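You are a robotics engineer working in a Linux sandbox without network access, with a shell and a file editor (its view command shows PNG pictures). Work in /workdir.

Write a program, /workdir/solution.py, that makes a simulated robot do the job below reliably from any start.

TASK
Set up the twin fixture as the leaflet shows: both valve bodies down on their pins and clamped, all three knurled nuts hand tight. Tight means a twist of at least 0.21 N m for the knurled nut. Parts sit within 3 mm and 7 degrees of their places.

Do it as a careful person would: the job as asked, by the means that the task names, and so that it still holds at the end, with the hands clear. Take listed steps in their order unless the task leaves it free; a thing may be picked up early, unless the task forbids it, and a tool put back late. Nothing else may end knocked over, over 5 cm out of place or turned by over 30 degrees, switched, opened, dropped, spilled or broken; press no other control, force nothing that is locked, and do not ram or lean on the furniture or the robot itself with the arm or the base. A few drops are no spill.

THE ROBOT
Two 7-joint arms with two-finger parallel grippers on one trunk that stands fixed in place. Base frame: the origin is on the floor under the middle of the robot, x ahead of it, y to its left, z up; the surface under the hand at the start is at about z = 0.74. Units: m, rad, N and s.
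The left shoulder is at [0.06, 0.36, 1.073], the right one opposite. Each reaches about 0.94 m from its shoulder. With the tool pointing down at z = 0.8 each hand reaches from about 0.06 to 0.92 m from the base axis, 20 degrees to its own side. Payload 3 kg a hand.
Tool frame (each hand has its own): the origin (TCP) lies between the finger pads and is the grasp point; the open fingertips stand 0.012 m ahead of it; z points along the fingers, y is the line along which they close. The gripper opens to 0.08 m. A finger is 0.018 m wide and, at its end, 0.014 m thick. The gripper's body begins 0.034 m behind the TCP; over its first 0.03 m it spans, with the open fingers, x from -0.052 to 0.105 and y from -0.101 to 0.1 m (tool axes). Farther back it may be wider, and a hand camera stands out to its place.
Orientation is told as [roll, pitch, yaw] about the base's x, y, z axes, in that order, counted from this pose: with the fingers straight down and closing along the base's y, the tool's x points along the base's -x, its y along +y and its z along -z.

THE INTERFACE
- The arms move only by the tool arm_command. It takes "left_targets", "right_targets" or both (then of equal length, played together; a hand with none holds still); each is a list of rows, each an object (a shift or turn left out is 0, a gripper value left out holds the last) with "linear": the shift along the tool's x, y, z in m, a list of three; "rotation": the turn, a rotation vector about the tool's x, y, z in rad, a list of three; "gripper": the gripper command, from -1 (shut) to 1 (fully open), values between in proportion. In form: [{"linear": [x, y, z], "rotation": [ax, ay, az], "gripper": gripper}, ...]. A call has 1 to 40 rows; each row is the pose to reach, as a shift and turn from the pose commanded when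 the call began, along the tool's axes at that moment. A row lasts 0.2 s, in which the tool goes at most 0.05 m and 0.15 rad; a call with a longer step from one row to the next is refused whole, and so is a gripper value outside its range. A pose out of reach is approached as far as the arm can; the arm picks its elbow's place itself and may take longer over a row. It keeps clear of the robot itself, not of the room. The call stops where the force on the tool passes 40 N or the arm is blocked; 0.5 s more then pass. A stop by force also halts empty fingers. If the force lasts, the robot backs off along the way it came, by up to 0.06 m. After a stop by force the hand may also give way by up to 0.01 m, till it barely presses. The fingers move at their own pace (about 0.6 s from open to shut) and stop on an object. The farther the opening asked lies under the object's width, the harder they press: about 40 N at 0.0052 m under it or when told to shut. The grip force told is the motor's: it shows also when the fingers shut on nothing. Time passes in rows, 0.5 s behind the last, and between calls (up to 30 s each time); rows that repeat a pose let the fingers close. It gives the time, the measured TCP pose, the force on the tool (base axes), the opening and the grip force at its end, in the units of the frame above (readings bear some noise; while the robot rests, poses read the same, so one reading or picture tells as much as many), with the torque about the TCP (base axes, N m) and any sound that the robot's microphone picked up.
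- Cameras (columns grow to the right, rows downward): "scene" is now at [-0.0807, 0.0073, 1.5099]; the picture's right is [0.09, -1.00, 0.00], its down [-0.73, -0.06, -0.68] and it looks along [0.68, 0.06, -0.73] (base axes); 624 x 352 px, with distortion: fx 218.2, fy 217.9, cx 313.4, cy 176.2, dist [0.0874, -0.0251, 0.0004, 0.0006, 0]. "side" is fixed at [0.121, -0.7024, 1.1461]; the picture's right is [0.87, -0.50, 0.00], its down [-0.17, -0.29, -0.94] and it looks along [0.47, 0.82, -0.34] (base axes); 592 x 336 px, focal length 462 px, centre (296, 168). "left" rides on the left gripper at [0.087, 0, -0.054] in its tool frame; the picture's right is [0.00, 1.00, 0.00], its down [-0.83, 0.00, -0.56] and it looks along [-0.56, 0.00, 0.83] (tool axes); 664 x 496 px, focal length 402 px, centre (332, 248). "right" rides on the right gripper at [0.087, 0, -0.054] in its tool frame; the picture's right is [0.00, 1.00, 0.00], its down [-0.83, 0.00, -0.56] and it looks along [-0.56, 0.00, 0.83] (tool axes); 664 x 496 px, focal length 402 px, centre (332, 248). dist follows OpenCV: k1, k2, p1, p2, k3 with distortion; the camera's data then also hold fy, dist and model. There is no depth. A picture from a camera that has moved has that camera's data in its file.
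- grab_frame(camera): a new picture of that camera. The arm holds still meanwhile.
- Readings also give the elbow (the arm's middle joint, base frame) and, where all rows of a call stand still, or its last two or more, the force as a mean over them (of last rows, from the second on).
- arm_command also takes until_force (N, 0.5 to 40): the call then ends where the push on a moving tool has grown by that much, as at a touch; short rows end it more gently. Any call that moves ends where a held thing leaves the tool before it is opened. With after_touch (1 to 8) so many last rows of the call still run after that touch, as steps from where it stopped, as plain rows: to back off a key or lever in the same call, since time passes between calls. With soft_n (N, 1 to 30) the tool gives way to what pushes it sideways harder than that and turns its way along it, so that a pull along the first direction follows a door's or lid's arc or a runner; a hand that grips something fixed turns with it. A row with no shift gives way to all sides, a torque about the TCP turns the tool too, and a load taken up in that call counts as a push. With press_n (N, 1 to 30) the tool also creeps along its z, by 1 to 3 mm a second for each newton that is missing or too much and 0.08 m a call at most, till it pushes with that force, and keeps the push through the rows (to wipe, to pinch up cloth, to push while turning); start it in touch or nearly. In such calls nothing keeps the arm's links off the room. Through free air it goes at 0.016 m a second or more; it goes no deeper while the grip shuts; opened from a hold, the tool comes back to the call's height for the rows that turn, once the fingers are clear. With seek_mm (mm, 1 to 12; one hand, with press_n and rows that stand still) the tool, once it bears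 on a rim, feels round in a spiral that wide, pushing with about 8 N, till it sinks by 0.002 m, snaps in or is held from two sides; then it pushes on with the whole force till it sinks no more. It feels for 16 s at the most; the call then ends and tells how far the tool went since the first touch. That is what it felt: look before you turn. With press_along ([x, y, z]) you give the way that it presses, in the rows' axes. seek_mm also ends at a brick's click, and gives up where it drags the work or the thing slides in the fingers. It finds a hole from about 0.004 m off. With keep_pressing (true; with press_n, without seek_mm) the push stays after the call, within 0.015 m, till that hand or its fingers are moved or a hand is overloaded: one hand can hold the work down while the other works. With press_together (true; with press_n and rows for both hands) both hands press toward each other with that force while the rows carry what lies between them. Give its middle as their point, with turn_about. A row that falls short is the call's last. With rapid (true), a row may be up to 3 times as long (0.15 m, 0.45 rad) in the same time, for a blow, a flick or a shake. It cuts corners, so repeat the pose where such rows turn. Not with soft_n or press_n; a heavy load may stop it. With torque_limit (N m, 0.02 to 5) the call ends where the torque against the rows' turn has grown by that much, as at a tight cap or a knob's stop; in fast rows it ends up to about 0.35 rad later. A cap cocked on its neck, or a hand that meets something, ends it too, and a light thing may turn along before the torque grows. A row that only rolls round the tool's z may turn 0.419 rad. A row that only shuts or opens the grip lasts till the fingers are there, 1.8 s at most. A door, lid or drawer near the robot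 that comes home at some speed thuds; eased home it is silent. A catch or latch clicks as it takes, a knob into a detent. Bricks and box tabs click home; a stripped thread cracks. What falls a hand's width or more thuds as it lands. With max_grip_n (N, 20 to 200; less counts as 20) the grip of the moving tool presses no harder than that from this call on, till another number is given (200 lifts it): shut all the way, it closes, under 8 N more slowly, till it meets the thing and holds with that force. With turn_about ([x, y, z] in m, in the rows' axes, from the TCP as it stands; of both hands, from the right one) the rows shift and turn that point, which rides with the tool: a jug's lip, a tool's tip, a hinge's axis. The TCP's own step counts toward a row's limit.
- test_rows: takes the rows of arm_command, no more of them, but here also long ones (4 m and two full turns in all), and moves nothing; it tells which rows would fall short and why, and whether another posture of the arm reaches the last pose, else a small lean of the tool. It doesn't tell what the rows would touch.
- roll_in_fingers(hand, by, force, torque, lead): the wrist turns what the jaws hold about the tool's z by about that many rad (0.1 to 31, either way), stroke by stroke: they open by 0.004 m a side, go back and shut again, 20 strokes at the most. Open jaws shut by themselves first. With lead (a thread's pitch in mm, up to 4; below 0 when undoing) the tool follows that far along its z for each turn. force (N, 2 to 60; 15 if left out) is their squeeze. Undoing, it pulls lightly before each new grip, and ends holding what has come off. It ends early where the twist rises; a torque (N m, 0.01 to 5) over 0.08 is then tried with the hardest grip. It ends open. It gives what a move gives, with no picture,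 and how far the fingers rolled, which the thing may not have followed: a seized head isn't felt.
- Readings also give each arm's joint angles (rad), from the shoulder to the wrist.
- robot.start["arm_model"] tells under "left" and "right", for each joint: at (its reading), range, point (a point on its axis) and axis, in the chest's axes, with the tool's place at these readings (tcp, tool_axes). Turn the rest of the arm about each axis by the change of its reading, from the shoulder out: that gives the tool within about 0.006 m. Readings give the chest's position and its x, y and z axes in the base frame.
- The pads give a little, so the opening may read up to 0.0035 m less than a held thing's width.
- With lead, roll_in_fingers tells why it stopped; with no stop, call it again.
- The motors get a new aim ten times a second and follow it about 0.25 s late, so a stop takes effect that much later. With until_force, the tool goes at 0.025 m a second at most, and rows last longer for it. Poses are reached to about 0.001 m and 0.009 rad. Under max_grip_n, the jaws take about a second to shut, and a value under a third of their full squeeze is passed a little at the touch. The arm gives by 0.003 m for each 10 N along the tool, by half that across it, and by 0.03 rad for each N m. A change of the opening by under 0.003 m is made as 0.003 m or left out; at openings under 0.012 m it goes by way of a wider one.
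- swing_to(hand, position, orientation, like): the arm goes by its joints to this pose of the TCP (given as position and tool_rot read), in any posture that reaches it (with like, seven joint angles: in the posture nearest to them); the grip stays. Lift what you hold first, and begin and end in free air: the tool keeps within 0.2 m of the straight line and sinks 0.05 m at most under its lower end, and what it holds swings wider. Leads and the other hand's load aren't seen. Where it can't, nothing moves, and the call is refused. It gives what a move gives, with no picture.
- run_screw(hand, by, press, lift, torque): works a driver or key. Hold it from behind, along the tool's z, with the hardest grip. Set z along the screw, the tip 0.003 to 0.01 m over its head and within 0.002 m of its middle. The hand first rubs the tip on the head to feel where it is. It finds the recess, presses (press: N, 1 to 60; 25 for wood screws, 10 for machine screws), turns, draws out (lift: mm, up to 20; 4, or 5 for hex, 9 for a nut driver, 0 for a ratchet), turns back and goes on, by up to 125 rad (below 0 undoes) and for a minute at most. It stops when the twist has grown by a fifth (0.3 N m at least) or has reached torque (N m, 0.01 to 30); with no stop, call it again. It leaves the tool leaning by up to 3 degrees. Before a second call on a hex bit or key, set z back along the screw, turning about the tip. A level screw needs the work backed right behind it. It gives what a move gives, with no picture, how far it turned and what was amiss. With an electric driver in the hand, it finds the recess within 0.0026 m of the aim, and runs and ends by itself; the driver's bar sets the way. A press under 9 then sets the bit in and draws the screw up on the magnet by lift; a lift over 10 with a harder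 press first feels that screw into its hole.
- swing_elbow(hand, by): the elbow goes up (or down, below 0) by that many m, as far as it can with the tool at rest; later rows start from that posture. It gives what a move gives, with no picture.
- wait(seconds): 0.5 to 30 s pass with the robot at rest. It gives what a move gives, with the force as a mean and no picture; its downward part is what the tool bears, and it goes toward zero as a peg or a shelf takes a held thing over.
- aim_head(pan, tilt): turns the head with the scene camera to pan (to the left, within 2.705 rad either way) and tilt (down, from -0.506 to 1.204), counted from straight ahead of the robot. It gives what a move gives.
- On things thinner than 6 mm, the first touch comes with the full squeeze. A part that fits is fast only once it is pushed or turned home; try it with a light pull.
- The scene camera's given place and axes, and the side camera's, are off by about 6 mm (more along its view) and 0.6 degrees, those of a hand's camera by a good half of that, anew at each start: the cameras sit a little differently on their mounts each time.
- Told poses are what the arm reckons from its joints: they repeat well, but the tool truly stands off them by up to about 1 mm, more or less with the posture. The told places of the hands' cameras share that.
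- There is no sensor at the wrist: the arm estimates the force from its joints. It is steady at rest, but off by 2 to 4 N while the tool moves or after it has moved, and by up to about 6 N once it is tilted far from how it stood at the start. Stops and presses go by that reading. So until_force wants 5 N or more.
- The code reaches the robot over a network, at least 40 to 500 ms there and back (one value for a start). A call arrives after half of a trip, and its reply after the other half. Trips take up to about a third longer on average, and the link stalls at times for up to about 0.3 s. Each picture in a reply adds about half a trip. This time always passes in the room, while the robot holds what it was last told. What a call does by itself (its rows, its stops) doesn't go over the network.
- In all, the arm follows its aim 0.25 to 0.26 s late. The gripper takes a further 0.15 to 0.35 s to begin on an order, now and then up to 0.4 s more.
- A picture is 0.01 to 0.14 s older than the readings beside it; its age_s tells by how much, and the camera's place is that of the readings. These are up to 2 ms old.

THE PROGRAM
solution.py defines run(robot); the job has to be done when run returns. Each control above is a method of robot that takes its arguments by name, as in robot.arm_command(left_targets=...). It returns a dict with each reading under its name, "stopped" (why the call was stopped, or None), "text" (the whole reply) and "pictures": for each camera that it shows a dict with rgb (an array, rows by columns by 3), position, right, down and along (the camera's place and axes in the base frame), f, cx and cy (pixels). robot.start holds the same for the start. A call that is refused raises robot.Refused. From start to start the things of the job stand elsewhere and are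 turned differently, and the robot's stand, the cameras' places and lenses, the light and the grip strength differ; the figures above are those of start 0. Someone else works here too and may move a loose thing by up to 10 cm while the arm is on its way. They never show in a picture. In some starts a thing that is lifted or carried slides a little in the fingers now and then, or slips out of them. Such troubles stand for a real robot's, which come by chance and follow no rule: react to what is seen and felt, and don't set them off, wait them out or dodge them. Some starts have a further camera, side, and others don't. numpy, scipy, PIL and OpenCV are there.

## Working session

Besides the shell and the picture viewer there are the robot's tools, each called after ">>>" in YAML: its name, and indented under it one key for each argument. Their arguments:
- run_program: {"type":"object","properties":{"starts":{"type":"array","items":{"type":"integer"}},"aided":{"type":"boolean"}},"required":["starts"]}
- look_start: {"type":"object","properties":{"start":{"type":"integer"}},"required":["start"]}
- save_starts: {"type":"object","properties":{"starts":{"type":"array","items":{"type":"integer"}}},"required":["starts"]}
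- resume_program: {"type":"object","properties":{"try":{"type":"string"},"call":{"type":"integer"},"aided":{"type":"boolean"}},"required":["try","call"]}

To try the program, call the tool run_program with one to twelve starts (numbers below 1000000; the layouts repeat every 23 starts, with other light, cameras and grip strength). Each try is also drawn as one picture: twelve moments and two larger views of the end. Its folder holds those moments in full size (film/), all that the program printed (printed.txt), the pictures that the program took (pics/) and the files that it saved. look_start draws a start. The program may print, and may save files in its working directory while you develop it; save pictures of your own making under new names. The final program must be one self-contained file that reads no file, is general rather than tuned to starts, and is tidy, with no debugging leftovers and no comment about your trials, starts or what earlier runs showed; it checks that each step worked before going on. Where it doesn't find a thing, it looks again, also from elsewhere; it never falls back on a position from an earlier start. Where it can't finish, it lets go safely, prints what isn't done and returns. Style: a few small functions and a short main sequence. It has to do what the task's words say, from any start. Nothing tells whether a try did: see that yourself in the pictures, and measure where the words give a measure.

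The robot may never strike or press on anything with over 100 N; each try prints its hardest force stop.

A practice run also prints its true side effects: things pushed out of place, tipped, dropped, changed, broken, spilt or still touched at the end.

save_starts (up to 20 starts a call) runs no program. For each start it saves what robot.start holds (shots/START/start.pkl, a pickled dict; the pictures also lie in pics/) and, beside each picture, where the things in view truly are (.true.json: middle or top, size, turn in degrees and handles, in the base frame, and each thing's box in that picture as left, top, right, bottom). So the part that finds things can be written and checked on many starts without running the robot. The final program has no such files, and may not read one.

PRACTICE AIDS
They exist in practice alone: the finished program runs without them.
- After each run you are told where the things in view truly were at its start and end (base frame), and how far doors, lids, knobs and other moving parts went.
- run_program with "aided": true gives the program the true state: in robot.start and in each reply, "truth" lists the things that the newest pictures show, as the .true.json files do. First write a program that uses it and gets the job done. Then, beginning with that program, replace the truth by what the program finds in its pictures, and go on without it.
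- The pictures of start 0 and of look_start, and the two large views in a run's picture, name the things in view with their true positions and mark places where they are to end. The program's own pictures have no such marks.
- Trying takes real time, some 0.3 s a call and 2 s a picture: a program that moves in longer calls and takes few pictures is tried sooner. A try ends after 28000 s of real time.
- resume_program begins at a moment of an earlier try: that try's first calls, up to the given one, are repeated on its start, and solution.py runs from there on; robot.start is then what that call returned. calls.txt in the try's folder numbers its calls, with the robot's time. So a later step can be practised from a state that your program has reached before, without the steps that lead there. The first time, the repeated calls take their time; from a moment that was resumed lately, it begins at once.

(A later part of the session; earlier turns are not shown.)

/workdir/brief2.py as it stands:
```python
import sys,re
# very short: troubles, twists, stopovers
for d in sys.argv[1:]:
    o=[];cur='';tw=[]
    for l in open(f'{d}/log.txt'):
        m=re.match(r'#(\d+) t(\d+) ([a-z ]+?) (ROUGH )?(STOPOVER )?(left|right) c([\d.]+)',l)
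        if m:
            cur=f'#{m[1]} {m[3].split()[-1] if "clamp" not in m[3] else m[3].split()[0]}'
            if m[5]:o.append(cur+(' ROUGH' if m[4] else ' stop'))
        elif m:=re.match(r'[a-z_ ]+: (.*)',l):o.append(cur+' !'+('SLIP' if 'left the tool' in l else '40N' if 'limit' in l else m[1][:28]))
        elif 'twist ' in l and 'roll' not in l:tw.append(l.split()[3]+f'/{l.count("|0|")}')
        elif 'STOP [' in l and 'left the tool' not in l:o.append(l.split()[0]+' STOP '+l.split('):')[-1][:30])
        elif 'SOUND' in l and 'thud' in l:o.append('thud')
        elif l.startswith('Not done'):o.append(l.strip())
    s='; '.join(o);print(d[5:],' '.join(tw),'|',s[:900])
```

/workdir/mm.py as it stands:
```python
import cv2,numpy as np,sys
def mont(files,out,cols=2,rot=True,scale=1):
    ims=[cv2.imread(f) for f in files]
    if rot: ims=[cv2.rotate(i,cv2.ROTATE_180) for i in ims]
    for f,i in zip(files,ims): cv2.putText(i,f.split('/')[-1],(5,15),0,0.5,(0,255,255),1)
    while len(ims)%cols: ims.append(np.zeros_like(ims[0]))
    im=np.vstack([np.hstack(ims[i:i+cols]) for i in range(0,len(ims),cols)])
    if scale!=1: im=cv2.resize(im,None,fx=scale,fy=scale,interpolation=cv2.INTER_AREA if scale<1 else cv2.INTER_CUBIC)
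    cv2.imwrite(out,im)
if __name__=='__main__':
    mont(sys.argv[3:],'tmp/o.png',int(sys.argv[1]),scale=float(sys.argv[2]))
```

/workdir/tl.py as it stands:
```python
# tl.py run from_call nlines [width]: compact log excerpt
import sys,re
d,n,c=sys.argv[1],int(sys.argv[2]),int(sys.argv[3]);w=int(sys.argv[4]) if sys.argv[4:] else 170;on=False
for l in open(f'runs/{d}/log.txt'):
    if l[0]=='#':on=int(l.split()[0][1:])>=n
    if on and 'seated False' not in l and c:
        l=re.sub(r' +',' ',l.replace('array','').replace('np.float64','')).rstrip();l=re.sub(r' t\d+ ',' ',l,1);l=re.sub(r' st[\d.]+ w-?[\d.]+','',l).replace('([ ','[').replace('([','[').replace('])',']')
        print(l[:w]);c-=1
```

```bash
cd /workdir && python3 brief2.py runs/022_* 2>&1 | cut -c1-600
```

```text
022_start107 0.44/3 0.47/2 0.44/3 | #49 pin !it is not where it was seen; #86 pin stop
022_start110 0.34/3 0.36/3 0.45/3 | #49 pin !it is not where it was seen; #86 pin stop
022_start112 0.48/1 0.48/1 0.48/1 | #210 washer !the grip missed; #285 nut stop
022_start113 0.47/1 0.46/2 0.42/3 | #37 pin !SLIP; #92 pin stop
022_start114 0.48/1 0.43/3 0.51/1 | 
022_start115 0.47/3 0.49/1 0.50/1 | #153 strap stop; #165 strap !it lies the other way up; #183 strap stop; #183 strap !it lies the other way up; #189 strap !the grip missed
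022_start116 0.52/2 0.46/1 0.48/1 | #148 strap stop
022_start117 0.43/3 0.48/2 0.53/2 | #72 pin stop; #253 nut stop; #264 nut !SLIP
022_start118 0.49/2 0.46/3 0.41/3 | #36 pin ROUGH; #46 pin !it is not where it was seen; #81 pin stop; #105 pin stop; #246 washer stop
022_start119 0.46/1 0.36/3 0.42/3 | #72 pin ROUGH; #82 pin stop; #94 pin stop; #156 post !SLIP
022_start120 0.48/1 0.47/1 0.47/3 | #60 pin !SLIP; #87 pin stop; #99 pin stop; #111 STOP  the arm was blocked (arm near; #99 pin !stopped in row 6 (right hand; #113 pin !SLIP
022_start121 0.40/3 0.44/3 0.45/3 | #76 pin stop; #76 pin !it is not where it was seen; #88 pin ROUGH; #99 pin stop; #99 pin !it is not where it was seen; #111 pin stop
```

```bash
cd /workdir && python3 tl.py runs/022_start115 150 34 260 2>/dev/null || sed -n 40,80p runs/022_start115/log.txt | cut -c1-260
```

```text
#133 t302    feel False [-0.3 -0.6 -0.2] F [-0.3, 1.6, 3.9]
#136 t304    seated True [-0.1  0.5 -0. ] 0.92 
#138 t310 bridge clamp right c1.1 w26 (0.827,-0.229,0.019) y97 p-0 st0.698 w0.7 -> (0.640,0.100,0.064) y90 p-0 st0.655 w0.1
#140 t316    located [ 0.  -0.3  0. ] 0.3deg sc 1.00 loose 9 
#145 t330    in hand [-0.   0.3 -0.3] [-0.1  0.   0.2] sc 0.71 w 25.7 
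#146 t333    feel True [ 0.8  1.6 30.2] F [-1.6, -0.5, 0.4]
#148 t334    in hand [ 0.   0.7 -0.3] [0.  0.1 0. ] sc 0.74 w 25.7 
#149 t339    feel False [0.1 0.3 0.1] F [-1.6, -0.8, 4.3]
#152 t342    seated True [-0.1 -0.1 -0.2] 0.92 
#153 t342 strap clamp STOPOVER right c2.4 w26 (0.498,-0.102,0.014) y71 p-0 st0.435 w-0.1 -> (0.480,-0.060,0.014) y0 p-0 st0.442 w-1.4
#155 t352    located [-0.1  0.5  0. ] 0.2deg sc 1.00 loose 8 
#160 t364    in hand [-0.6 -0.1  0. ] [-0.   0.6  0.1] sc 0.69 w 25.7 
#161 t366    feel False [0.8 0.9 0.2] F [-1.4, 0.3, 3.5]
#165 t375 strap clamp left c0.6 w26 (0.480,-0.060,0.014) y0 p-0 st0.518 w1.6 -> (0.640,-0.011,0.064) y-90 p-0 st0.604 w-0.2
strap clamp: it lies the other way up
#169 t386    search -> False [(array([ 900.5, -158.7,  746.1]), 0.63, 1), (array([479.5, -59.2, 746.1]), 0.84, -1)] TRUE []
#171 t402 strap clamp right c8.9 w26 (0.884,-0.181,0.015) y54 p-25 st0.713 w-0.1 -> (0.640,-0.039,0.065) y90 p-25 st0.546 w0.3
#173 t409    located [ 0.4 -0.1  0. ] 0.3deg sc 0.80 loose 8 
#178 t421    in hand [-0.  -0.   0.1] [-0.1  0.4 -0.1] sc 0.89 w 25.7 
#179 t426    feel True [0.9 0.4 0.2] F [-1.2, -0.3, 0.4]
#182 t429    seated True [ 0.9  1.1 -0.2] 0.78 
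#183 t429 strap clamp STOPOVER right c114.1 w70 (0.480,-0.050,0.017) y90 p45 st0.560 w0.1 -> (0.585,0.220,0.042) y0 p-45 st0.634 w-1.6
strap clamp: it lies the other way up
#187 t441    search -> False [(array([480.5, -59.8, 746.1]), 0.76, 1)] TRUE []
#189 t447 strap clamp left c0.6 w26 (0.480,-0.060,0.014) y180 p-0 st0.518 w-1.6 -> (0.640,0.211,0.064) y-90 p-0 st0.514 w-0.5
#191 t454    located [0.1 0.5 0. ] 0.1deg sc 0.61 loose 7 
strap clamp: the grip missed
#202 t477    seated False [0. 0. 0.] 0.0 
#202 t477    seated False [0. 0. 0.] 0.0 
#202 t477    seated False [0. 0. 0.] 0.0 
#202 t477    stray [(array([-163.8,  -59.1,  -14. ]), 0.96, 0)]
#202 t477    search -> False [(array([476. ,  40.8, 746.1]), 0.96, 1)] TRUE []
#203 t477 strap clamp left c0.7 w26 (0.476,0.041,0.014) y180 p-0 st0.450 w-1.7 -> (0.640,0.211,0.064) y-90 p-0 st0.514 w-0.5
#205 t499    located [0.2 0.1 0. ] 0.2deg sc 0.73 loose 7 
#210 t513    in hand [-0.  -0.9  0.2] [0.  0.1 0. ] sc 0.63 w 25.7 
#211 t518    feel False [ 0.3 -0.2 -0. ] F [-2.0, 3.4, 4.5]
#214 t521    seated True [ 0.6  0.2 -0.1] 0.84 
#216 t526 washer right c0.0 w23 (0.729,-0.313,0.031) y62 p-0 st0.590 w0.2 -> (0.640,-0.004,0.078) y90 p-0 st0.594 w0.2
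#218 t532    located [0.6 0.5 0. ] 0.0deg sc 0.88 loose 6 
#223 t545    in hand [0.  0.8 0.3] [-0. -2. -0.] sc 0.63 w 21.5 
#224 t548    feel True [0.2 1.3 6.2] F [-0.4, 2.0, 0.7]
```

```bash
cd /workdir && cat tl.py t35.py; grep -n "" runs/022_start120/log.txt | sed -n 8,40p | cut -c1-330
```

```text
# tl.py run from_call nlines [width]: compact log excerpt
import sys,re
d,n,c=sys.argv[1],int(sys.argv[2]),int(sys.argv[3]);w=int(sys.argv[4]) if sys.argv[4:] else 170;on=False
for l in open(f'runs/{d}/log.txt'):
    if l[0]=='#':on=int(l.split()[0][1:])>=n
    if on and 'seated False' not in l and c:
        l=re.sub(r' +',' ',l.replace('array','').replace('np.float64','')).rstrip();l=re.sub(r' t\d+ ',' ',l,1);l=re.sub(r' st[\d.]+ w-?[\d.]+','',l).replace('([ ','[').replace('([','[').replace('])',']')
        print(l[:w]);c-=1
# t35.py cols run:call ... montage of the pictures at/after those calls
from t26 import *
fs=[]
for a in sys.argv[2:]:
    d,n=a.split(':');P=pics('runs/'+d);fs.append(P[min(k for k in P if k>=int(n))])
os.system(f'python3 mm.py {sys.argv[1]} {1 if int(sys.argv[1])<3 else 0.7} '+' '.join(fs))
8:#50 t123    located [0.  0.4 0. ] 0.0deg sc 0.94 loose 16 
9:#55 t137    in hand [ 0.3 -0.1 -2.8] [-0.1 -1.2  0. ] sc 0.57 w 6.7 
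10:#56 t141    feel False [-0.   0.   0.8] F [-0.2, 2.2, 3.6]
11:#59 t145    seated True [ 0.3 -0.8 -0. ] 0.53 
12:#60 t145 locating pin left c2.6 w8 (0.853,0.398,0.038) y-29 p-5 st0.698 w0.2 -> (0.640,0.078,0.046) y-75 p-5 st0.552 w-0.1
13:#62 t151    located [-0.8  0.5  0. ] 0.0deg sc 0.88 loose 15 
14:#66 t159    STOP [832.4 368.8 807.1] 0.0 stopped in row 5 (left hand): the held thing left the tool; the commanded pose is now the measured one
15:locating pin: stopped in row 5 (left hand): the held thing left the tool; the commanded pose is now the measured one
16:#74 t173    seated False [0. 0. 0.] 0.0 
17:#74 t173    seated False [0. 0. 0.] 0.0 
18:#74 t173    seated False [0. 0. 0.] 0.0 
19:#74 t173    stray [(array([-67.4, 351.2,  -3. ]), 0.71, 0), (array([188.4, 309.9, -11.1]), 0.82, 90)]
20:#74 t173    search -> False [(array([573.4, 400.8, 757.9]), 0.71, 1), (array([829. , 359. , 749.8]), 0.82, 0)] TRUE []
21:#75 t173 locating pin left c0.6 w8 (0.573,0.401,0.038) y-30 p-0 st0.436 w0.2 -> (0.640,0.077,0.046) y-75 p-0 st0.563 w-0.1
22:#77 t186    located [-1.   0.2  0. ] 0.0deg sc 0.92 loose 15 
23:#82 t200    in hand [-0.1  0.1 -0.1] [-0.  -0.4  0. ] sc 0.66 w 6.9 
24:#83 t205    feel True [-0.2 -0.1  0.3] F [1.3, 2.9, -0.3]
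25:#86 t208    seated True [ 0.5 -0.7 -0. ] 0.73 
26:#87 t208 locating pin STOPOVER left c28.4 w34 (0.824,0.361,0.017) y-27 p-15 st0.646 w0.3 -> (0.596,0.175,0.037) y-90 p-15 st0.475 w-0.5
27:#89 t239    located [-0.  -0.4  0. ] 0.3deg sc 0.83 loose 14 
28:#94 t252    in hand [ 0.  -1.3 -0.7] [-0.  -6.6  0. ] sc 0.54 w 33.1 
29:#95 t256    feel False [ 0.4  0.8 -0.7] F [-0.7, 2.7, 1.9]
30:#99 t272 locating pin STOPOVER right c14.6 w8 (0.574,0.170,0.036) y-180 p50 st0.589 w1.6 -> (0.438,-0.116,0.040) y75 p-40 st0.321 w-0.1
31:#101 t280    located [0.6 1.9 0. ] 0.3deg sc 0.63 loose 14 
32:#107 t301    in hand [ 0.5  1.4 -0.1] [ 0.   0.3 -0.1] sc 0.76 w 6.7 
33:#108 t304    feel True [ 0.8 -0.4 -0.2] F [0.9, 0.8, 0.9]
34:#111 t310    STOP [ 426.7 -173.3  875.5] 0.08 stopped in row 6 (right hand): the arm was blocked (arm near the robot's body); the commanded pose is now the measured one
35:install: stopped in row 6 (right hand): the arm was blocked (arm near the robot's body); the commanded pose is now the measured one
36:#113 t315 locating pin left c0.5 w8 (0.440,-0.110,0.038) y-120 p-0 st0.524 w-0.4 -> (0.640,0.121,0.046) y-60 p-0 st0.545 w0.1
37:#115 t323    located [ 0.5 -1.6  0. ] 0.0deg sc 0.91 loose 14 
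38:#119 t332    STOP [501.8 -39.1 789.9] 0.0 stopped in row 10 (left hand): the held thing left the tool; the commanded pose is now the measured one
39:locating pin: stopped in row 10 (left hand): the held thing left the tool; the commanded pose is now the measured one
40:#127 t349    seated False [0. 0. 0.] 0.0 
```

```bash
cd /workdir && grep -l "blocked" runs/*/log.txt | xargs grep -H "STOP.*blocked" | cut -c1-220; grep -H "other way up" runs/*/log.txt | cut -c1-120; python3 t35.py 2 022_start115:167 022_start115:185 022_start115:191 022_start115:205
```

```text
runs/022_start120/log.txt:#111 t310    STOP [ 426.7 -173.3  875.5] 0.08 stopped in row 6 (right hand): the arm was blocked (arm near the robot's body); the commanded pose is now the measured one
runs/022_start115/log.txt:strap clamp: it lies the other way up
runs/022_start115/log.txt:strap clamp: it lies the other way up
```

View /workdir/tmp/o.png

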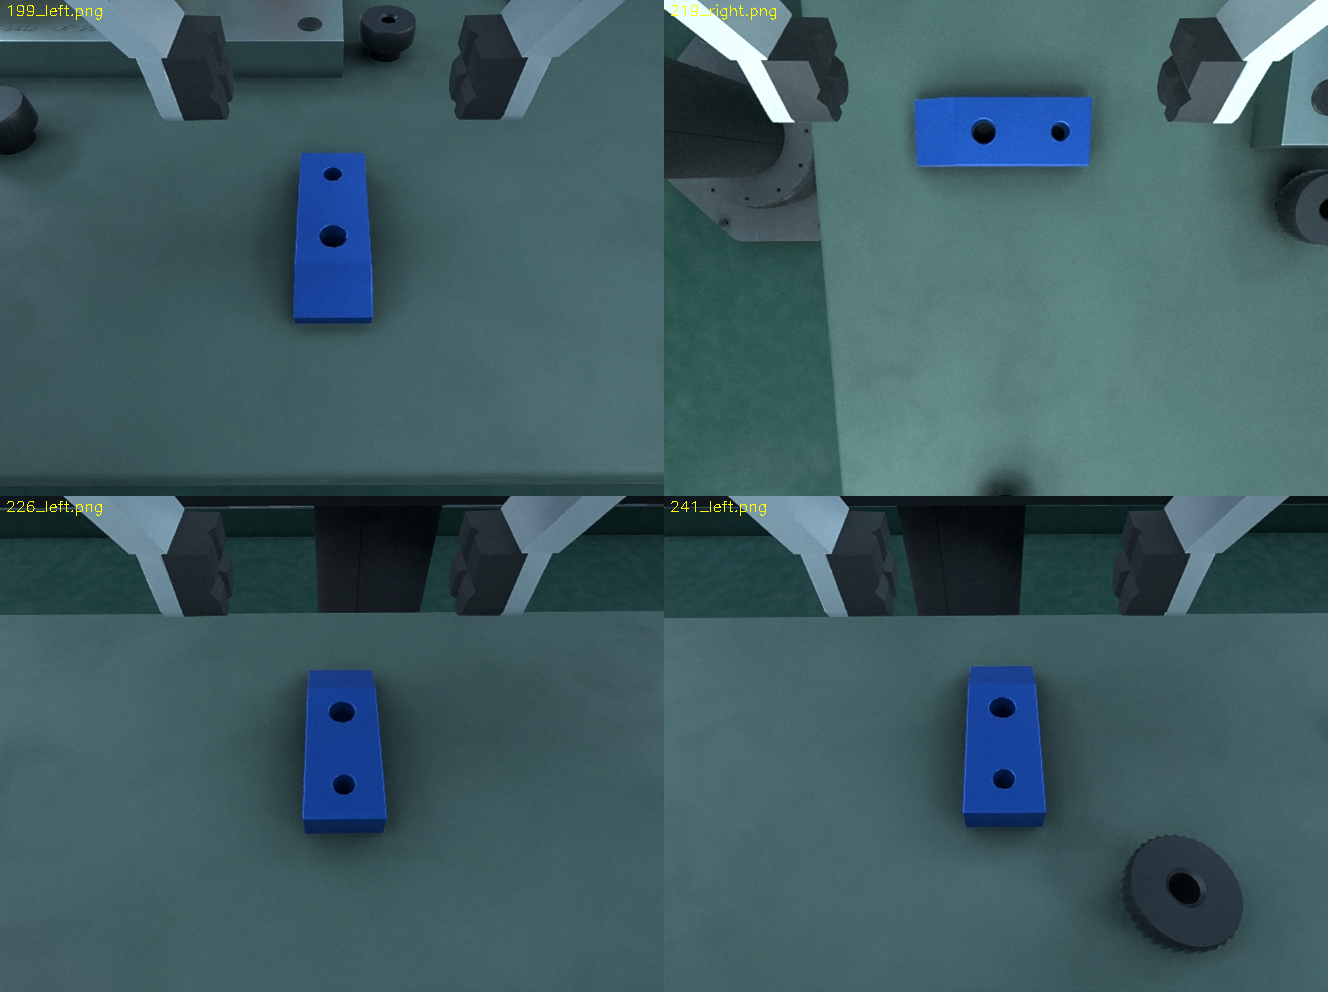

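```bash
cd /workdir && cat src/b_vision.py
```

```text
# ---------------------------------------------------------------- pictures

CAMERA = np.array([[0, -0.8268, -0.5625, 0.0867], [1, 0, 0, 0], [0, -0.5625, 0.8268, -0.0538], [0, 0, 0, 1]])
ON_BENCH, ANYHOW = (0.02, 0.02, 0, 0, 0, 0.3), (0.01, 0.01, 0.01, 0.3, 0.3, 0.3)      # how far a guess may be off


def disc(size):
    return cv2.getStructuringElement(cv2.MORPH_ELLIPSE, (size, size))


def hull(pixels):
    return cv2.convexHull(pixels.astype(np.float32))


def paint(image, pixels, value=1):
    cv2.fillConvexPoly(image, np.round(hull(pixels) * 16).astype(np.int32), value, shift=4)


def pad_boxes(width):
    """The two fingertips at an opening, in the tool's frame."""
    return [apply(shift(y=side * (width / 2 + 7 * MM)), block(18, 14, -6, 12)) for side in (-1, 1)]


@dataclass
class Calibration:
    mount: np.ndarray           # how the camera sits off its usual place on the hand
    base: np.ndarray            # how the arm's reckoning is off the other arm's
    bench_colour: np.ndarray = None


def camera_pose(picture):
    axes = np.array([picture['right'], picture['down'], picture['along']]).T
    return shift(*picture['position']) @ turn(*Rotation.from_matrix(axes).as_rotvec())


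class View:
    """A picture of a hand's camera, taken from this pose of the tool with the fingers this wide apart."""

    def __init__(self, picture, told, width, calibration):
        self.told, self.width = told, width
        self.rgb = cv2.GaussianBlur(np.asarray(picture['rgb'], np.float32), (0, 0), 0.7)
        self.f, self.centre = picture['f'], np.array([picture['cx'], picture['cy']]) - 0.5
        self.size = np.array(self.rgb.shape[1::-1])
        self.correct(calibration)

    def correct(self, calibration):
        self.tool = calibration.base @ self.told
        self.camera = self.tool @ CAMERA @ calibration.mount
        self.to_camera, self.eye, self.calibration = inv(self.camera), self.camera[:3, 3], calibration

    def project(self, points):
        local = apply(self.to_camera, np.atleast_2d(points))
        return self.centre + self.f * local[:, :2] / np.maximum(local[:, 2:], 0.01)

    def on_level(self, pixels, z):
        """Where the rays through these pixels meet the height z."""
        pixels = np.atleast_2d(pixels)
        rays = np.c_[(pixels - self.centre) / self.f, np.ones(len(pixels))] @ self.camera[:3, :3].T
        return self.eye + rays * (z - self.eye[2]) / np.minimum(rays[:, 2:], -0.01)

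    def shows(self, pixels, margin=3):
        return ((pixels > margin) & (pixels < self.size - 1 - margin)).all(axis=1)

    def cover(self, solids):
        """The mask of the pixels that these convex solids take up."""
        mask = np.zeros(self.rgb.shape[:2], np.uint8)
        for solid in solids:
            paint(mask, self.project(solid))
        return mask

    @cached_property
    def free(self):
        """The mask of the pixels that the fingers leave free."""
        pads = pad_boxes(self.width)
        roots = [np.vstack([pad[::2], pad + [0, np.sign(pad[0, 1]) * 14 * MM, -30 * MM]]) for pad in pads]
        return 1 - cv2.dilate(self.cover([apply(self.tool, solid) for solid in pads + roots]), disc(13))

    def sees(self, points):
        pixels = self.project(points)
        return self.shows(pixels, 0).all() and self.free[tuple(pixels.astype(int).T[::-1])].all()

    @cached_property
    def masks(self):
        """The pixels sorted by their colour against the bench's own green."""
        image = cv2.GaussianBlur(self.rgb, (0, 0), 0.8) / self.calibration.bench_colour + 0.02
        red, light, blue = image[..., 0] / image[..., 1], image[..., 1], image[..., 2] / image[..., 1]
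        masks = {'red': (red > 2.0) & (blue > 0.7), 'yellow': (blue < 0.84) & (red > 1.08), 'blue': blue > 1.38}
        plain = ~(masks['red'] | masks['yellow'] | masks['blue'])
        masks['dark'] = plain & ((blue > 1.055) & (light < 1.3) | (light < 0.36))
        masks['bench'] = plain & (red < 1.12) & (abs(blue - 1) < 0.08) & (light > 0.3)
        return {name: cv2.morphologyEx(mask.astype(np.uint8), cv2.MORPH_CLOSE, disc(3)) & self.free for name, mask in masks.items()}


def outline(view, kind, pose):
    """Points along the edges that a part shows, with the edges' normals in the picture."""
    eye = apply(inv(pose), view.eye)
    solids = [] if kind.shiny else kind.solids
    shapes = [apply(pose, s) for s in solids + [m for m, way in kind.marks if way * (eye[2] - m[0, 2]) > 0.015]]
    flat = [view.project(shape) for shape in shapes]
    points, normals = [np.empty((0, 3))], [np.empty((0, 2))]
    for index, (shape, pixels) in enumerate(zip(shapes, flat)):
        loop = cv2.convexHull(pixels.astype(np.float32), returnPoints=False).ravel()
        loop = np.r_[loop, loop[0]]
        steps = np.diff(pixels[loop], axis=0)
        lengths = np.r_[0, np.cumsum(norm(steps, axis=1))]
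        at = np.linspace(0, lengths[-1], int(np.clip(lengths[-1] / 2, 12, 150)), endpoint=False)
        along = steps[np.searchsorted(lengths, at, 'right').clip(1, len(steps)) - 1]
        spots = np.c_[tuple(np.interp(at, lengths, shape[loop, axis]) for axis in range(3))]
        others = [hull(flat[i]) for i in range(len(solids)) if i != index and index < len(solids)]
        free = [all(cv2.pointPolygonTest(h, tuple(p), True) < -0.7 for h in others) for p in view.project(spots)]
        points.append(spots[free])
        normals.append((along[:, ::-1] * [1, -1] / (norm(along, axis=1, keepdims=True) + 1e-9))[free])
    return np.vstack(points), np.vstack(normals)


def hidden(view, points, boxes):
    """Which points lie behind any of the boxes, which are square to the tool."""
    to_tool = inv(view.tool)
    eye, rays = apply(to_tool, view.eye), (points - view.eye) @ to_tool[:3, :3].T + 1e-12
    behind = np.zeros(len(points), bool)
    for box in boxes:
        near, far = np.sort([(box.min(0) - 0.4 * MM - eye) / rays, (box.max(0) + 0.4 * MM - eye) / rays], axis=0)
        behind |= (near.max(1) < far.min(1)) & (near.max(1) < 1)
    return behind


def edges(view, kind, pose, reach):
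    """For each outline point in sight: the point, its normal, the nearest strong edge, and whether there is one."""
    points, normals = outline(view, kind, pose)
    pixels = view.project(points)
    seen = view.shows(pixels) & ((kind is TIPS) | ~hidden(view, points, pad_boxes(view.width)))
    points, normals, pixels = points[seen], normals[seen], pixels[seen]
    offsets = np.arange(-reach - 0.5, reach + 0.6, 0.25)
    probes = pixels[:, None] + offsets[:, None] * normals[:, None]
    colours = np.stack([map_coordinates(view.rgb[..., c], probes.T[::-1], order=1, mode='nearest').T for c in range(3)], -1)
    light = colours.sum(2, keepdims=True) + 30
    shades = np.dstack([(1 - kind.hue) * colours / np.sqrt(light.mean(1, keepdims=True)), 27 * kind.hue * colours / light])
    slope = norm(shades[:, 4:] - shades[:, :-4], axis=2)
    offsets = offsets[2:-2]
    best = (slope * np.exp(-0.5 * (offsets / reach) ** 2)).argmax(1)
    peak = slope[np.arange(len(best)), best]
    weights = np.maximum(slope - 0.7 * peak[:, None], 0) * (abs(offsets - offsets[best, None]) <= 1.5)
    found = (weights * offsets).sum(1) / (weights.sum(1) + 1e-9)
    return points, normals, pixels + found[:, None] * normals, (peak > 0.3) & (abs(found) < reach - 0.3)


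def fit(views, kind, pose, slack=ON_BENCH, axes=SAME, reaches=(5, 3, 2)):
    """Moves a pose till its outline lies on the pictures' edges; gives it and the share of the outline that does.

    slack is how far it may be off along and about the given axes.
    """
    frame = shift(*apply(pose, kind.middle)) @ turn(*rotvec(axes))
    slack, moved = np.array(slack, float), np.zeros(6)
    posed = lambda six: frame @ twist(six) @ inv(frame) @ pose
    for reach in reaches:
        found = [(view, *edges(view, kind, posed(moved), reach)) for view in views]
        to_part, sharp = inv(posed(moved)), np.concatenate([entry[4] for entry in found])
        if sharp.sum() < 12:
            return pose, 0.0

        def misses(six):
            motion = posed(six) @ to_part
            return np.concatenate([((v.project(apply(motion, p)) - q) * n).sum(1) for v, p, n, q, _ in found])[sharp]

        miss = misses(moved)
        slopes = np.array([(misses(moved + 1e-5 * unit) - miss) / 1e-5 * s for unit, s in zip(np.eye(6), slack)]).T
        step, so_far = np.zeros(6), moved / np.maximum(slack, 1e-12)
        for scale in np.geomspace(reach / 2, 0.5, 6):
            weighted = slopes.T * 0.2 / (1 + ((miss + slopes @ step) / scale) ** 2)
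            step = -np.linalg.solve(weighted @ slopes + np.eye(6), weighted @ miss + so_far)
        moved = moved + step * slack
    return posed(moved), float((abs(misses(moved)) < 0.8).sum() / len(sharp))


def spots(view, contrasts=(0.66,)):
    """The middles of the small, round, dark spots in a picture: holes and screw heads."""
    grey, found = view.rgb.mean(2) + 1, []
    against = grey / cv2.morphologyEx(grey, cv2.MORPH_CLOSE, disc(31))
    for contrast in contrasts:
        for contour in cv2.findContours((against < contrast).astype(np.uint8), cv2.RETR_LIST, cv2.CHAIN_APPROX_NONE)[0]:
            if len(contour) >= 8:
                middle, (short, long), _ = cv2.fitEllipse(contour)
                oval = cv2.contourArea(contour) > 0.68 * short * long and 2.5 < short and long < min(45, 3 * short)
                if oval and all(norm(np.subtract(middle, other)) > 1.5 for other in found):
                    found.append(middle)
    return np.reshape(found, (-1, 2))


def rings(view):
    """The middles of the patches in a picture that look most like a washer from above."""
    grey, (y, x) = cv2.GaussianBlur(view.rgb.mean(2), (0, 0), 0.8), np.mgrid[-32:33, -32:33]
    slope, likeness = cv2.Sobel(grey, -1, 1, 0) + 1j * cv2.Sobel(grey, -1, 0, 1), 0
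    edge = slope ** 2 / (abs(slope) ** 2 + 100)
    for size in range(16, 28, 2):
        kernel = sum(np.exp(2j * np.arctan2(y, x) - ((np.hypot(x, y) - radius) / 1.5) ** 2) / radius for radius in (size, 0.4 * size))
        likeness = np.maximum(likeness, cv2.filter2D(edge.real, -1, kernel.real) + cv2.filter2D(edge.imag, -1, kernel.imag))
    peaks = np.argwhere(likeness == cv2.dilate(likeness, disc(11)))
    return peaks[np.argsort(-likeness[tuple(peaks.T)])[:10], ::-1]


def find_plate(view, z):
    """The fixture's pose at about this height that explains most dark spots in a picture, and about how many."""
    pattern, marks, best = MM * np.array([(x, y, 0) for _, x, y in HOLES + SCREWS]), spots(view), (None, 0)
    for holes in (view.on_level(marks, z + off * MM) for off in range(-12, 13, 4)):
        for (a, b), (c, d) in product(combinations(holes[np.argsort(holes[:, 1])], 2), combinations(pattern[:len(HOLES)], 2)):
            if abs(norm(b - a) - (d - c)[1]) < 2 * MM:
                pose = shift(*(a + b) / 2) @ turn(z=heading(b - a) - QUARTER) @ shift(*-(c + d) / 2)
                misses = norm(apply(pose, pattern)[:, None] - holes, axis=2).min(1)
                best = max(best, (pose, np.exp(-(misses / (4 * MM)) ** 2).sum()), key=lambda entry: entry[1])
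    return best


def landmarks(view, kind, pose, slack, reaches):
    """If a thing shows near this pose: the view, and points on the thing's edges with their normals and pixels."""
    pose, score = fit([view], kind, pose, np.repeat(slack, 3), reaches=reaches)
    points, normals, pixels, sharp = edges(view, kind, pose, 2)
    return [(view, apply(inv(pose), points[sharp]), normals[sharp], pixels[sharp])] if score > 0.45 else []


def solve_mount(views, plate):
    """The camera mount and the fixture's pose that agree best with these pictures of its holes and of the fingertips."""
    def fixture(x):
        return plate @ twist([*x[6:9], 0, 0, x[9]])

    def misses(x):
        for view in views:
            view.correct(Calibration(twist(x[:6]), SAME))
        seen = [(fixture(x), *entry) for entry in holes] + [(entry[0].tool, *entry) for entry in tips]
        return np.concatenate([((view.project(apply(pose, p)) - q) * n).sum(1) for pose, view, p, n, q in seen] + [x[:6] * 100])

    x = np.zeros(10)
    for anchors in ([], views[::3], views[::3]):
        tips = sum((landmarks(view, TIPS, view.tool, (3 * MM, 0), (14, 7, 3, 2)) for view in anchors), [])
        found = [(view, *find_plate(view, plate[2, 3])) for view in views]
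        holes = sum((landmarks(view, PLATE, pose, (5 * MM, 0.02), (5, 3, 2)) for view, pose, count in found
                     if count > 4 and apart(pose, plate) < 0.04), [])
        if len(holes) < 3:
            raise Failed('the fixture shows in too few pictures to calibrate on')
        x = least_squares(misses, x, loss='soft_l1', f_scale=0.5, x_scale=MM).x
        error = np.median(abs(misses(x)))
    if error > 0.8:
        raise Failed('the camera could not be calibrated')
    return twist(x[:6]), fixture(x)


def bench_colour(views, fixture):
    points = apply(fixture, lattice(range(-220, 120, 20), range(-500, 500, 20), [-20]))
    points = points[abs(apply(inv(fixture), points)[:, :2] / [0.09, 0.2]).max(1) > 1]
    return np.median([view.rgb[tuple(view.project(point)[0, ::-1].astype(int))]
                      for view in views for point in points if view.sees(point)], axis=0)


# ---------------------------------------------------------------- finding parts

def blob_guesses(view, kind, contour, z, bears):
    """For each way a part can lie, the pose whose shape is most like a blob of its colour."""
    x, y, width, height = cv2.boundingRect(contour)
    corner = np.array([x - width // 2, y - height // 2])
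    blob = cv2.fillPoly(np.zeros((2 * height, 2 * width), np.uint8), [contour - corner], 1)
    middle = np.argwhere(blob).mean(0)[::-1] + corner

    def likeness(pose):
        shape = np.zeros_like(blob)
        for solid in kind.solids:
            paint(shape, view.project(apply(pose, solid)) - corner)
        return (shape & blob).sum() / (shape | blob).sum()

    for rest in (SAME, *kind.tumbles):
        level = apply(resting(kind, rest, (0, 0, z)), kind.middle)[2]
        point = np.r_[view.on_level(middle, level)[0, :2], z]
        if bears(point) and likeness(resting(kind, rest, point)) > 0.15:
            turns = 1 if kind.symmetry == 0 and abs(rest[2, 2]) > 0.9 else 24
            pose = max((resting(kind, spin @ rest, point) for spin in spins(turns)), key=likeness)
            if likeness(pose) > 0.5:
                yield pose
                if turns > 1 and not kind.reversible:
                    yield about(point, turn(z=np.pi)) @ pose


def guesses(view, kind, marks, ground, z, bears):
    """Rough poses on a top at height z, from coloured blobs and from holes."""
    if kind.colour:
        for contour in cv2.findContours(view.masks[kind.colour] & ground, cv2.RETR_EXTERNAL, cv2.CHAIN_APPROX_SIMPLE)[0]:
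            if 60 < cv2.contourArea(contour) < 40000:
                yield from blob_guesses(view, kind, contour, z, bears)
    holes = view.on_level(marks, z + kind.height - MM) * [1, 1, 0] + [0, 0, z]
    holes = holes[bears(holes)]
    if kind in (WASHER, NUT):
        yield from (shift(*hole) for hole in holes)
    if kind is STRAP:
        pairs = [(a, b) for a, b in permutations(holes, 2) if abs(norm(b - a) - 30 * MM) < 2 * MM]
        yield from (shift(*b) @ turn(z=heading(b - a)) @ shift(-7 * MM) for a, b in pairs)
    if kind is BODY:
        for (a, b), (spacing, yaw) in product(combinations(holes, 2), ((44 * MM, 0), (24 * MM, QUARTER))):
            if abs(norm(b - a) - spacing) < 2 * MM and (norm(holes - (a + b) / 2, axis=1) < 24 * MM).sum() >= 3:
                yield shift(*(a + b) / 2) @ turn(z=heading(b - a) + yaw)


def colour_match(view, part):
    """How well a part's shape agrees with the patch of its colour, from 0 to 1."""
    if not part.kind.colour:
        return 1.0
    shape = view.cover(part.solids) & view.free
    patch = view.masks[part.kind.colour] & cv2.dilate(shape, np.ones((2 * int(np.sqrt(shape.sum()) / 6) + 1,) * 2))
    return min(1.0, (shape & patch).sum() / max((shape | patch).sum(), 1) / (0.6 if part.kind is NUT else 0.85))


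def sighting(view, kind, pose):
    """Fits a guess to a picture and scores it; a part is upright unless it clearly isn't."""
    if not view.sees(apply(pose, kind.middle)) or colour_match(view, Part(kind, pose)) < 0.3:
        return Part(kind, pose, 0.0)
    part = Part(kind, *fit([view], kind, pose, reaches=(5, 3, 2) if kind.colour else (2.5, 2)))
    part.score *= colour_match(view, part) * (1.0 if pose[2, 2] > 0.9 else 0.9)
    return part


def vote(views, seen):
    """The parts that the pictures agree on, best first; each explains away other sightings of its pixels."""
    def support(part):
        scores = [max((other.score for other in found if part.matches(other)), default=0) for found in seen]
        return sum(scores) / sum(score > 0 or view.sees(apply(part.pose, part.kind.points)) for view, score in zip(views, scores))

    parts = []
    while any(seen):
        best = max((part for found in seen for part in found), key=lambda part: support(part) + 0.01 * part.score)
        parts.append(Part(best.kind, best.pose, support(best)))
        shapes = [hull(view.project(np.vstack(best.solids))) for view in views]
        seen = [[part for part in found if cv2.pointPolygonTest(shape, tuple(view.project(part.middle)[0]), True) < -3]
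                for view, shape, found in zip(views, shapes, seen)]
    return [part for part in parts if part.score > 0.25]
```

```bash
cd /workdir && cat t26.py; echo ------; cat t48.py; echo ------; ls t4*.py t5*.py; head -5 t44.py t45.py t46.py t47.py t49.py t50.py 2>/dev/null | cut -c1-220
```

```text
from off import *
import re
C=pickle.load(open('tmp/cal3.pkl','rb'))
def pics(d):
    T=open(f'{d}/texts.txt').read().split('\n#');fs=[f for f in sorted(glob.glob(f'{d}/pics/*.png'),key=lambda f:int(f.split('/')[-1].split('_')[0])) if '/000_' not in f]
    return dict(zip([int(b.lstrip('#').split()[0]) for b in T if 'grab_frame' in b.split('\n')[0]],fs))
def view_at(d,f,w):
    arm='left' if 'left' in f else 'right';x,pl=C[d,arm][:2];return view_of(f,Calibration(twist(x[:6]),C[d,'left'][1]@inv(pl)),w)
if __name__=='__main__':
  for d in ['runs/014_start'+s for s in sys.argv[1:]]:
    P=pics(d);L=open(d+'/printed.txt').read().splitlines();fx=C[d,'left'][1];print(d);first=False
    for i,l in enumerate(L):
        if re.match(r'#\d+ t\d+ [a-z].* -> ',l):name=l.split(' c')[0][:40]+(' c'+l.split(' c')[1][:12] if 'clamp' in l else '');first='STOPOVER' not in l
        if 'in hand' in l and first:
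            first=False;v=view_at(d,P[int(l.split()[0][1:])],float(re.search(r' w ([\d.]+)',l)[1])*MM)
            p,s=fit([v],PLATE,fx,(1.5*MM,1.5*MM,0,0,0,0));e=edges(v,PLATE,p,2)
            n=0
            while i+2*n<len(L) and 'in hand' in L[i+2*n]:n+=1
            print(f'  {name:42s}',((p-fx)[:2,3]*1e3).round(1),f'sc {s:.2f} n {len(e[3])} pecks {n}')
------
# upright vs flipped scores in the locate pictures
from t42 import *
def located(dirs,name):
    for d in dirs:
        P=pics(d)
        for l in open(d+'/log.txt'):
            m=re.match(r'#(\d+) t(\d+) ([a-z ]+?) (ROUGH )?(STOPOVER )?(left|right) c.*? w(\d+) \((.*?)\)',l)
            if m:cur=m
            if ('located' in l or 'UNSEEN' in l) and name in cur[3] and ' true ' in l:
                n=int(l.split()[0][1:]);tilt=int(float(re.findall(r'([\d.]+)\)\]',l)[-1]))
                B=state(max(f for f in sorted(glob.glob(d+'/state_*.b64')) if int(f[-8:-4])<=n));kind=next(k for k in KINDS if k.name==cur[3])
                p=min(B.of(kind),key=lambda p:norm(p.middle[:2]-np.array(eval(cur[8]))[:2]))
                yield d,n,tilt,B,p,view_of(P[n],Calibration(*B.cal['right' in P[n]]),min(OPEN,(int(cur[7])+30)*MM))
def best(v,kind,pose):
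    return max((sighting(v,kind,shift(*o)@pose) for o in lattice(range(-6,7,3),range(-6,7,3),[0])),key=lambda p:p.score)
if __name__=='__main__':
  for d,n,tilt,B,p,v in located(sorted(glob.glob('runs/01[678]_*')),sys.argv[1]):
    if tilt in (0,180) and abs(p.pose[2,2])>0.9:
        up=p.pose if p.pose[2,2]>0 else p.pose@about(p.kind.middle,FLIPPED)
        a,b=best(v,p.kind,up),best(v,p.kind,up@about(p.kind.middle,FLIPPED))
        if tilt or a.score-b.score<0.15:print(d[5:],n,tilt,f'up {a.score:.2f} flip {b.score:.2f} z {p.foot[2]-B.z:.3f}','BAD' if (a.score>b.score)!=(tilt==0) else '')
------
t4.py
t40.py
t41.py
t42.py
t43.py
t44.py
t45.py
t46.py
t47.py
t48.py
t49.py
t5.py
t50.py
t51.py
t52.py
t53.py
t54.py
t55.py
t56.py
t57.py
t58.py
t59.py
==> t44.py <==
from t42 import *
C=[setup(c) for c in cases(sorted(glob.glob('runs/017_*'))) if KINDS[c[2]] is WASHER]
def rank(v,t,f):
    m=f(v);u=v.project(np.array(t['centre'])+[0,0,0.001])[0]
    if not v.sees(np.array(t['centre'])):return '.'

==> t45.py <==
# false positives: the dropped part is made known, then ask for several kinds
from t42 import *
from multiprocessing import Pool
def one(c):
    kind,B,V,t=setup(c);B.notice_stray(V,kind);o=f'{c[0][14:]}:{c[1]}';T=truth(int(c[0][14:]))

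==> t46.py <==
# plan the recovery of each dropped part (detected pose cached)
from t42 import *
from multiprocessing import Pool
def chain(B,kind,part,limit=5):
    H=[Hand(R,'left'),Hand(R,'right')];k,y,z,yaw=STEPS[len(B.placed)];goal=Part(kind,B.fixture@shift(0,y*MM,z*MM+LET_GO.get(kind,0))@turn(z=yaw));o=''

==> t47.py <==
from t46 import *
C={f'{c[0][14:]}:{c[1]}':c for c in cases(sorted(glob.glob('runs/017_*')))}
def load_case(name):
    c=C[name];kind,B,V,t=setup(c);p=Part(kind,pickle.load(open(f'tmp/stray_{c[0][5:]}_{c[1]}.pkl','rb')));B.add(p);return kind,B,p
def trial(a):

==> t49.py <==
from t42 import *
T=[]
for c in cases(sorted(glob.glob('runs/01[78]_*'))):
    if KINDS[c[2]] is not WASHER:continue
    kind,B,V,t=setup(c)

==> t50.py <==
from t42 import *
T=[]
for c in cases(sorted(glob.glob('runs/01[78]_*'))):
    if KINDS[c[2]] not in (BRIDGE,NUT,STRAP):continue
    kind,B,V,t=setup(c)
```

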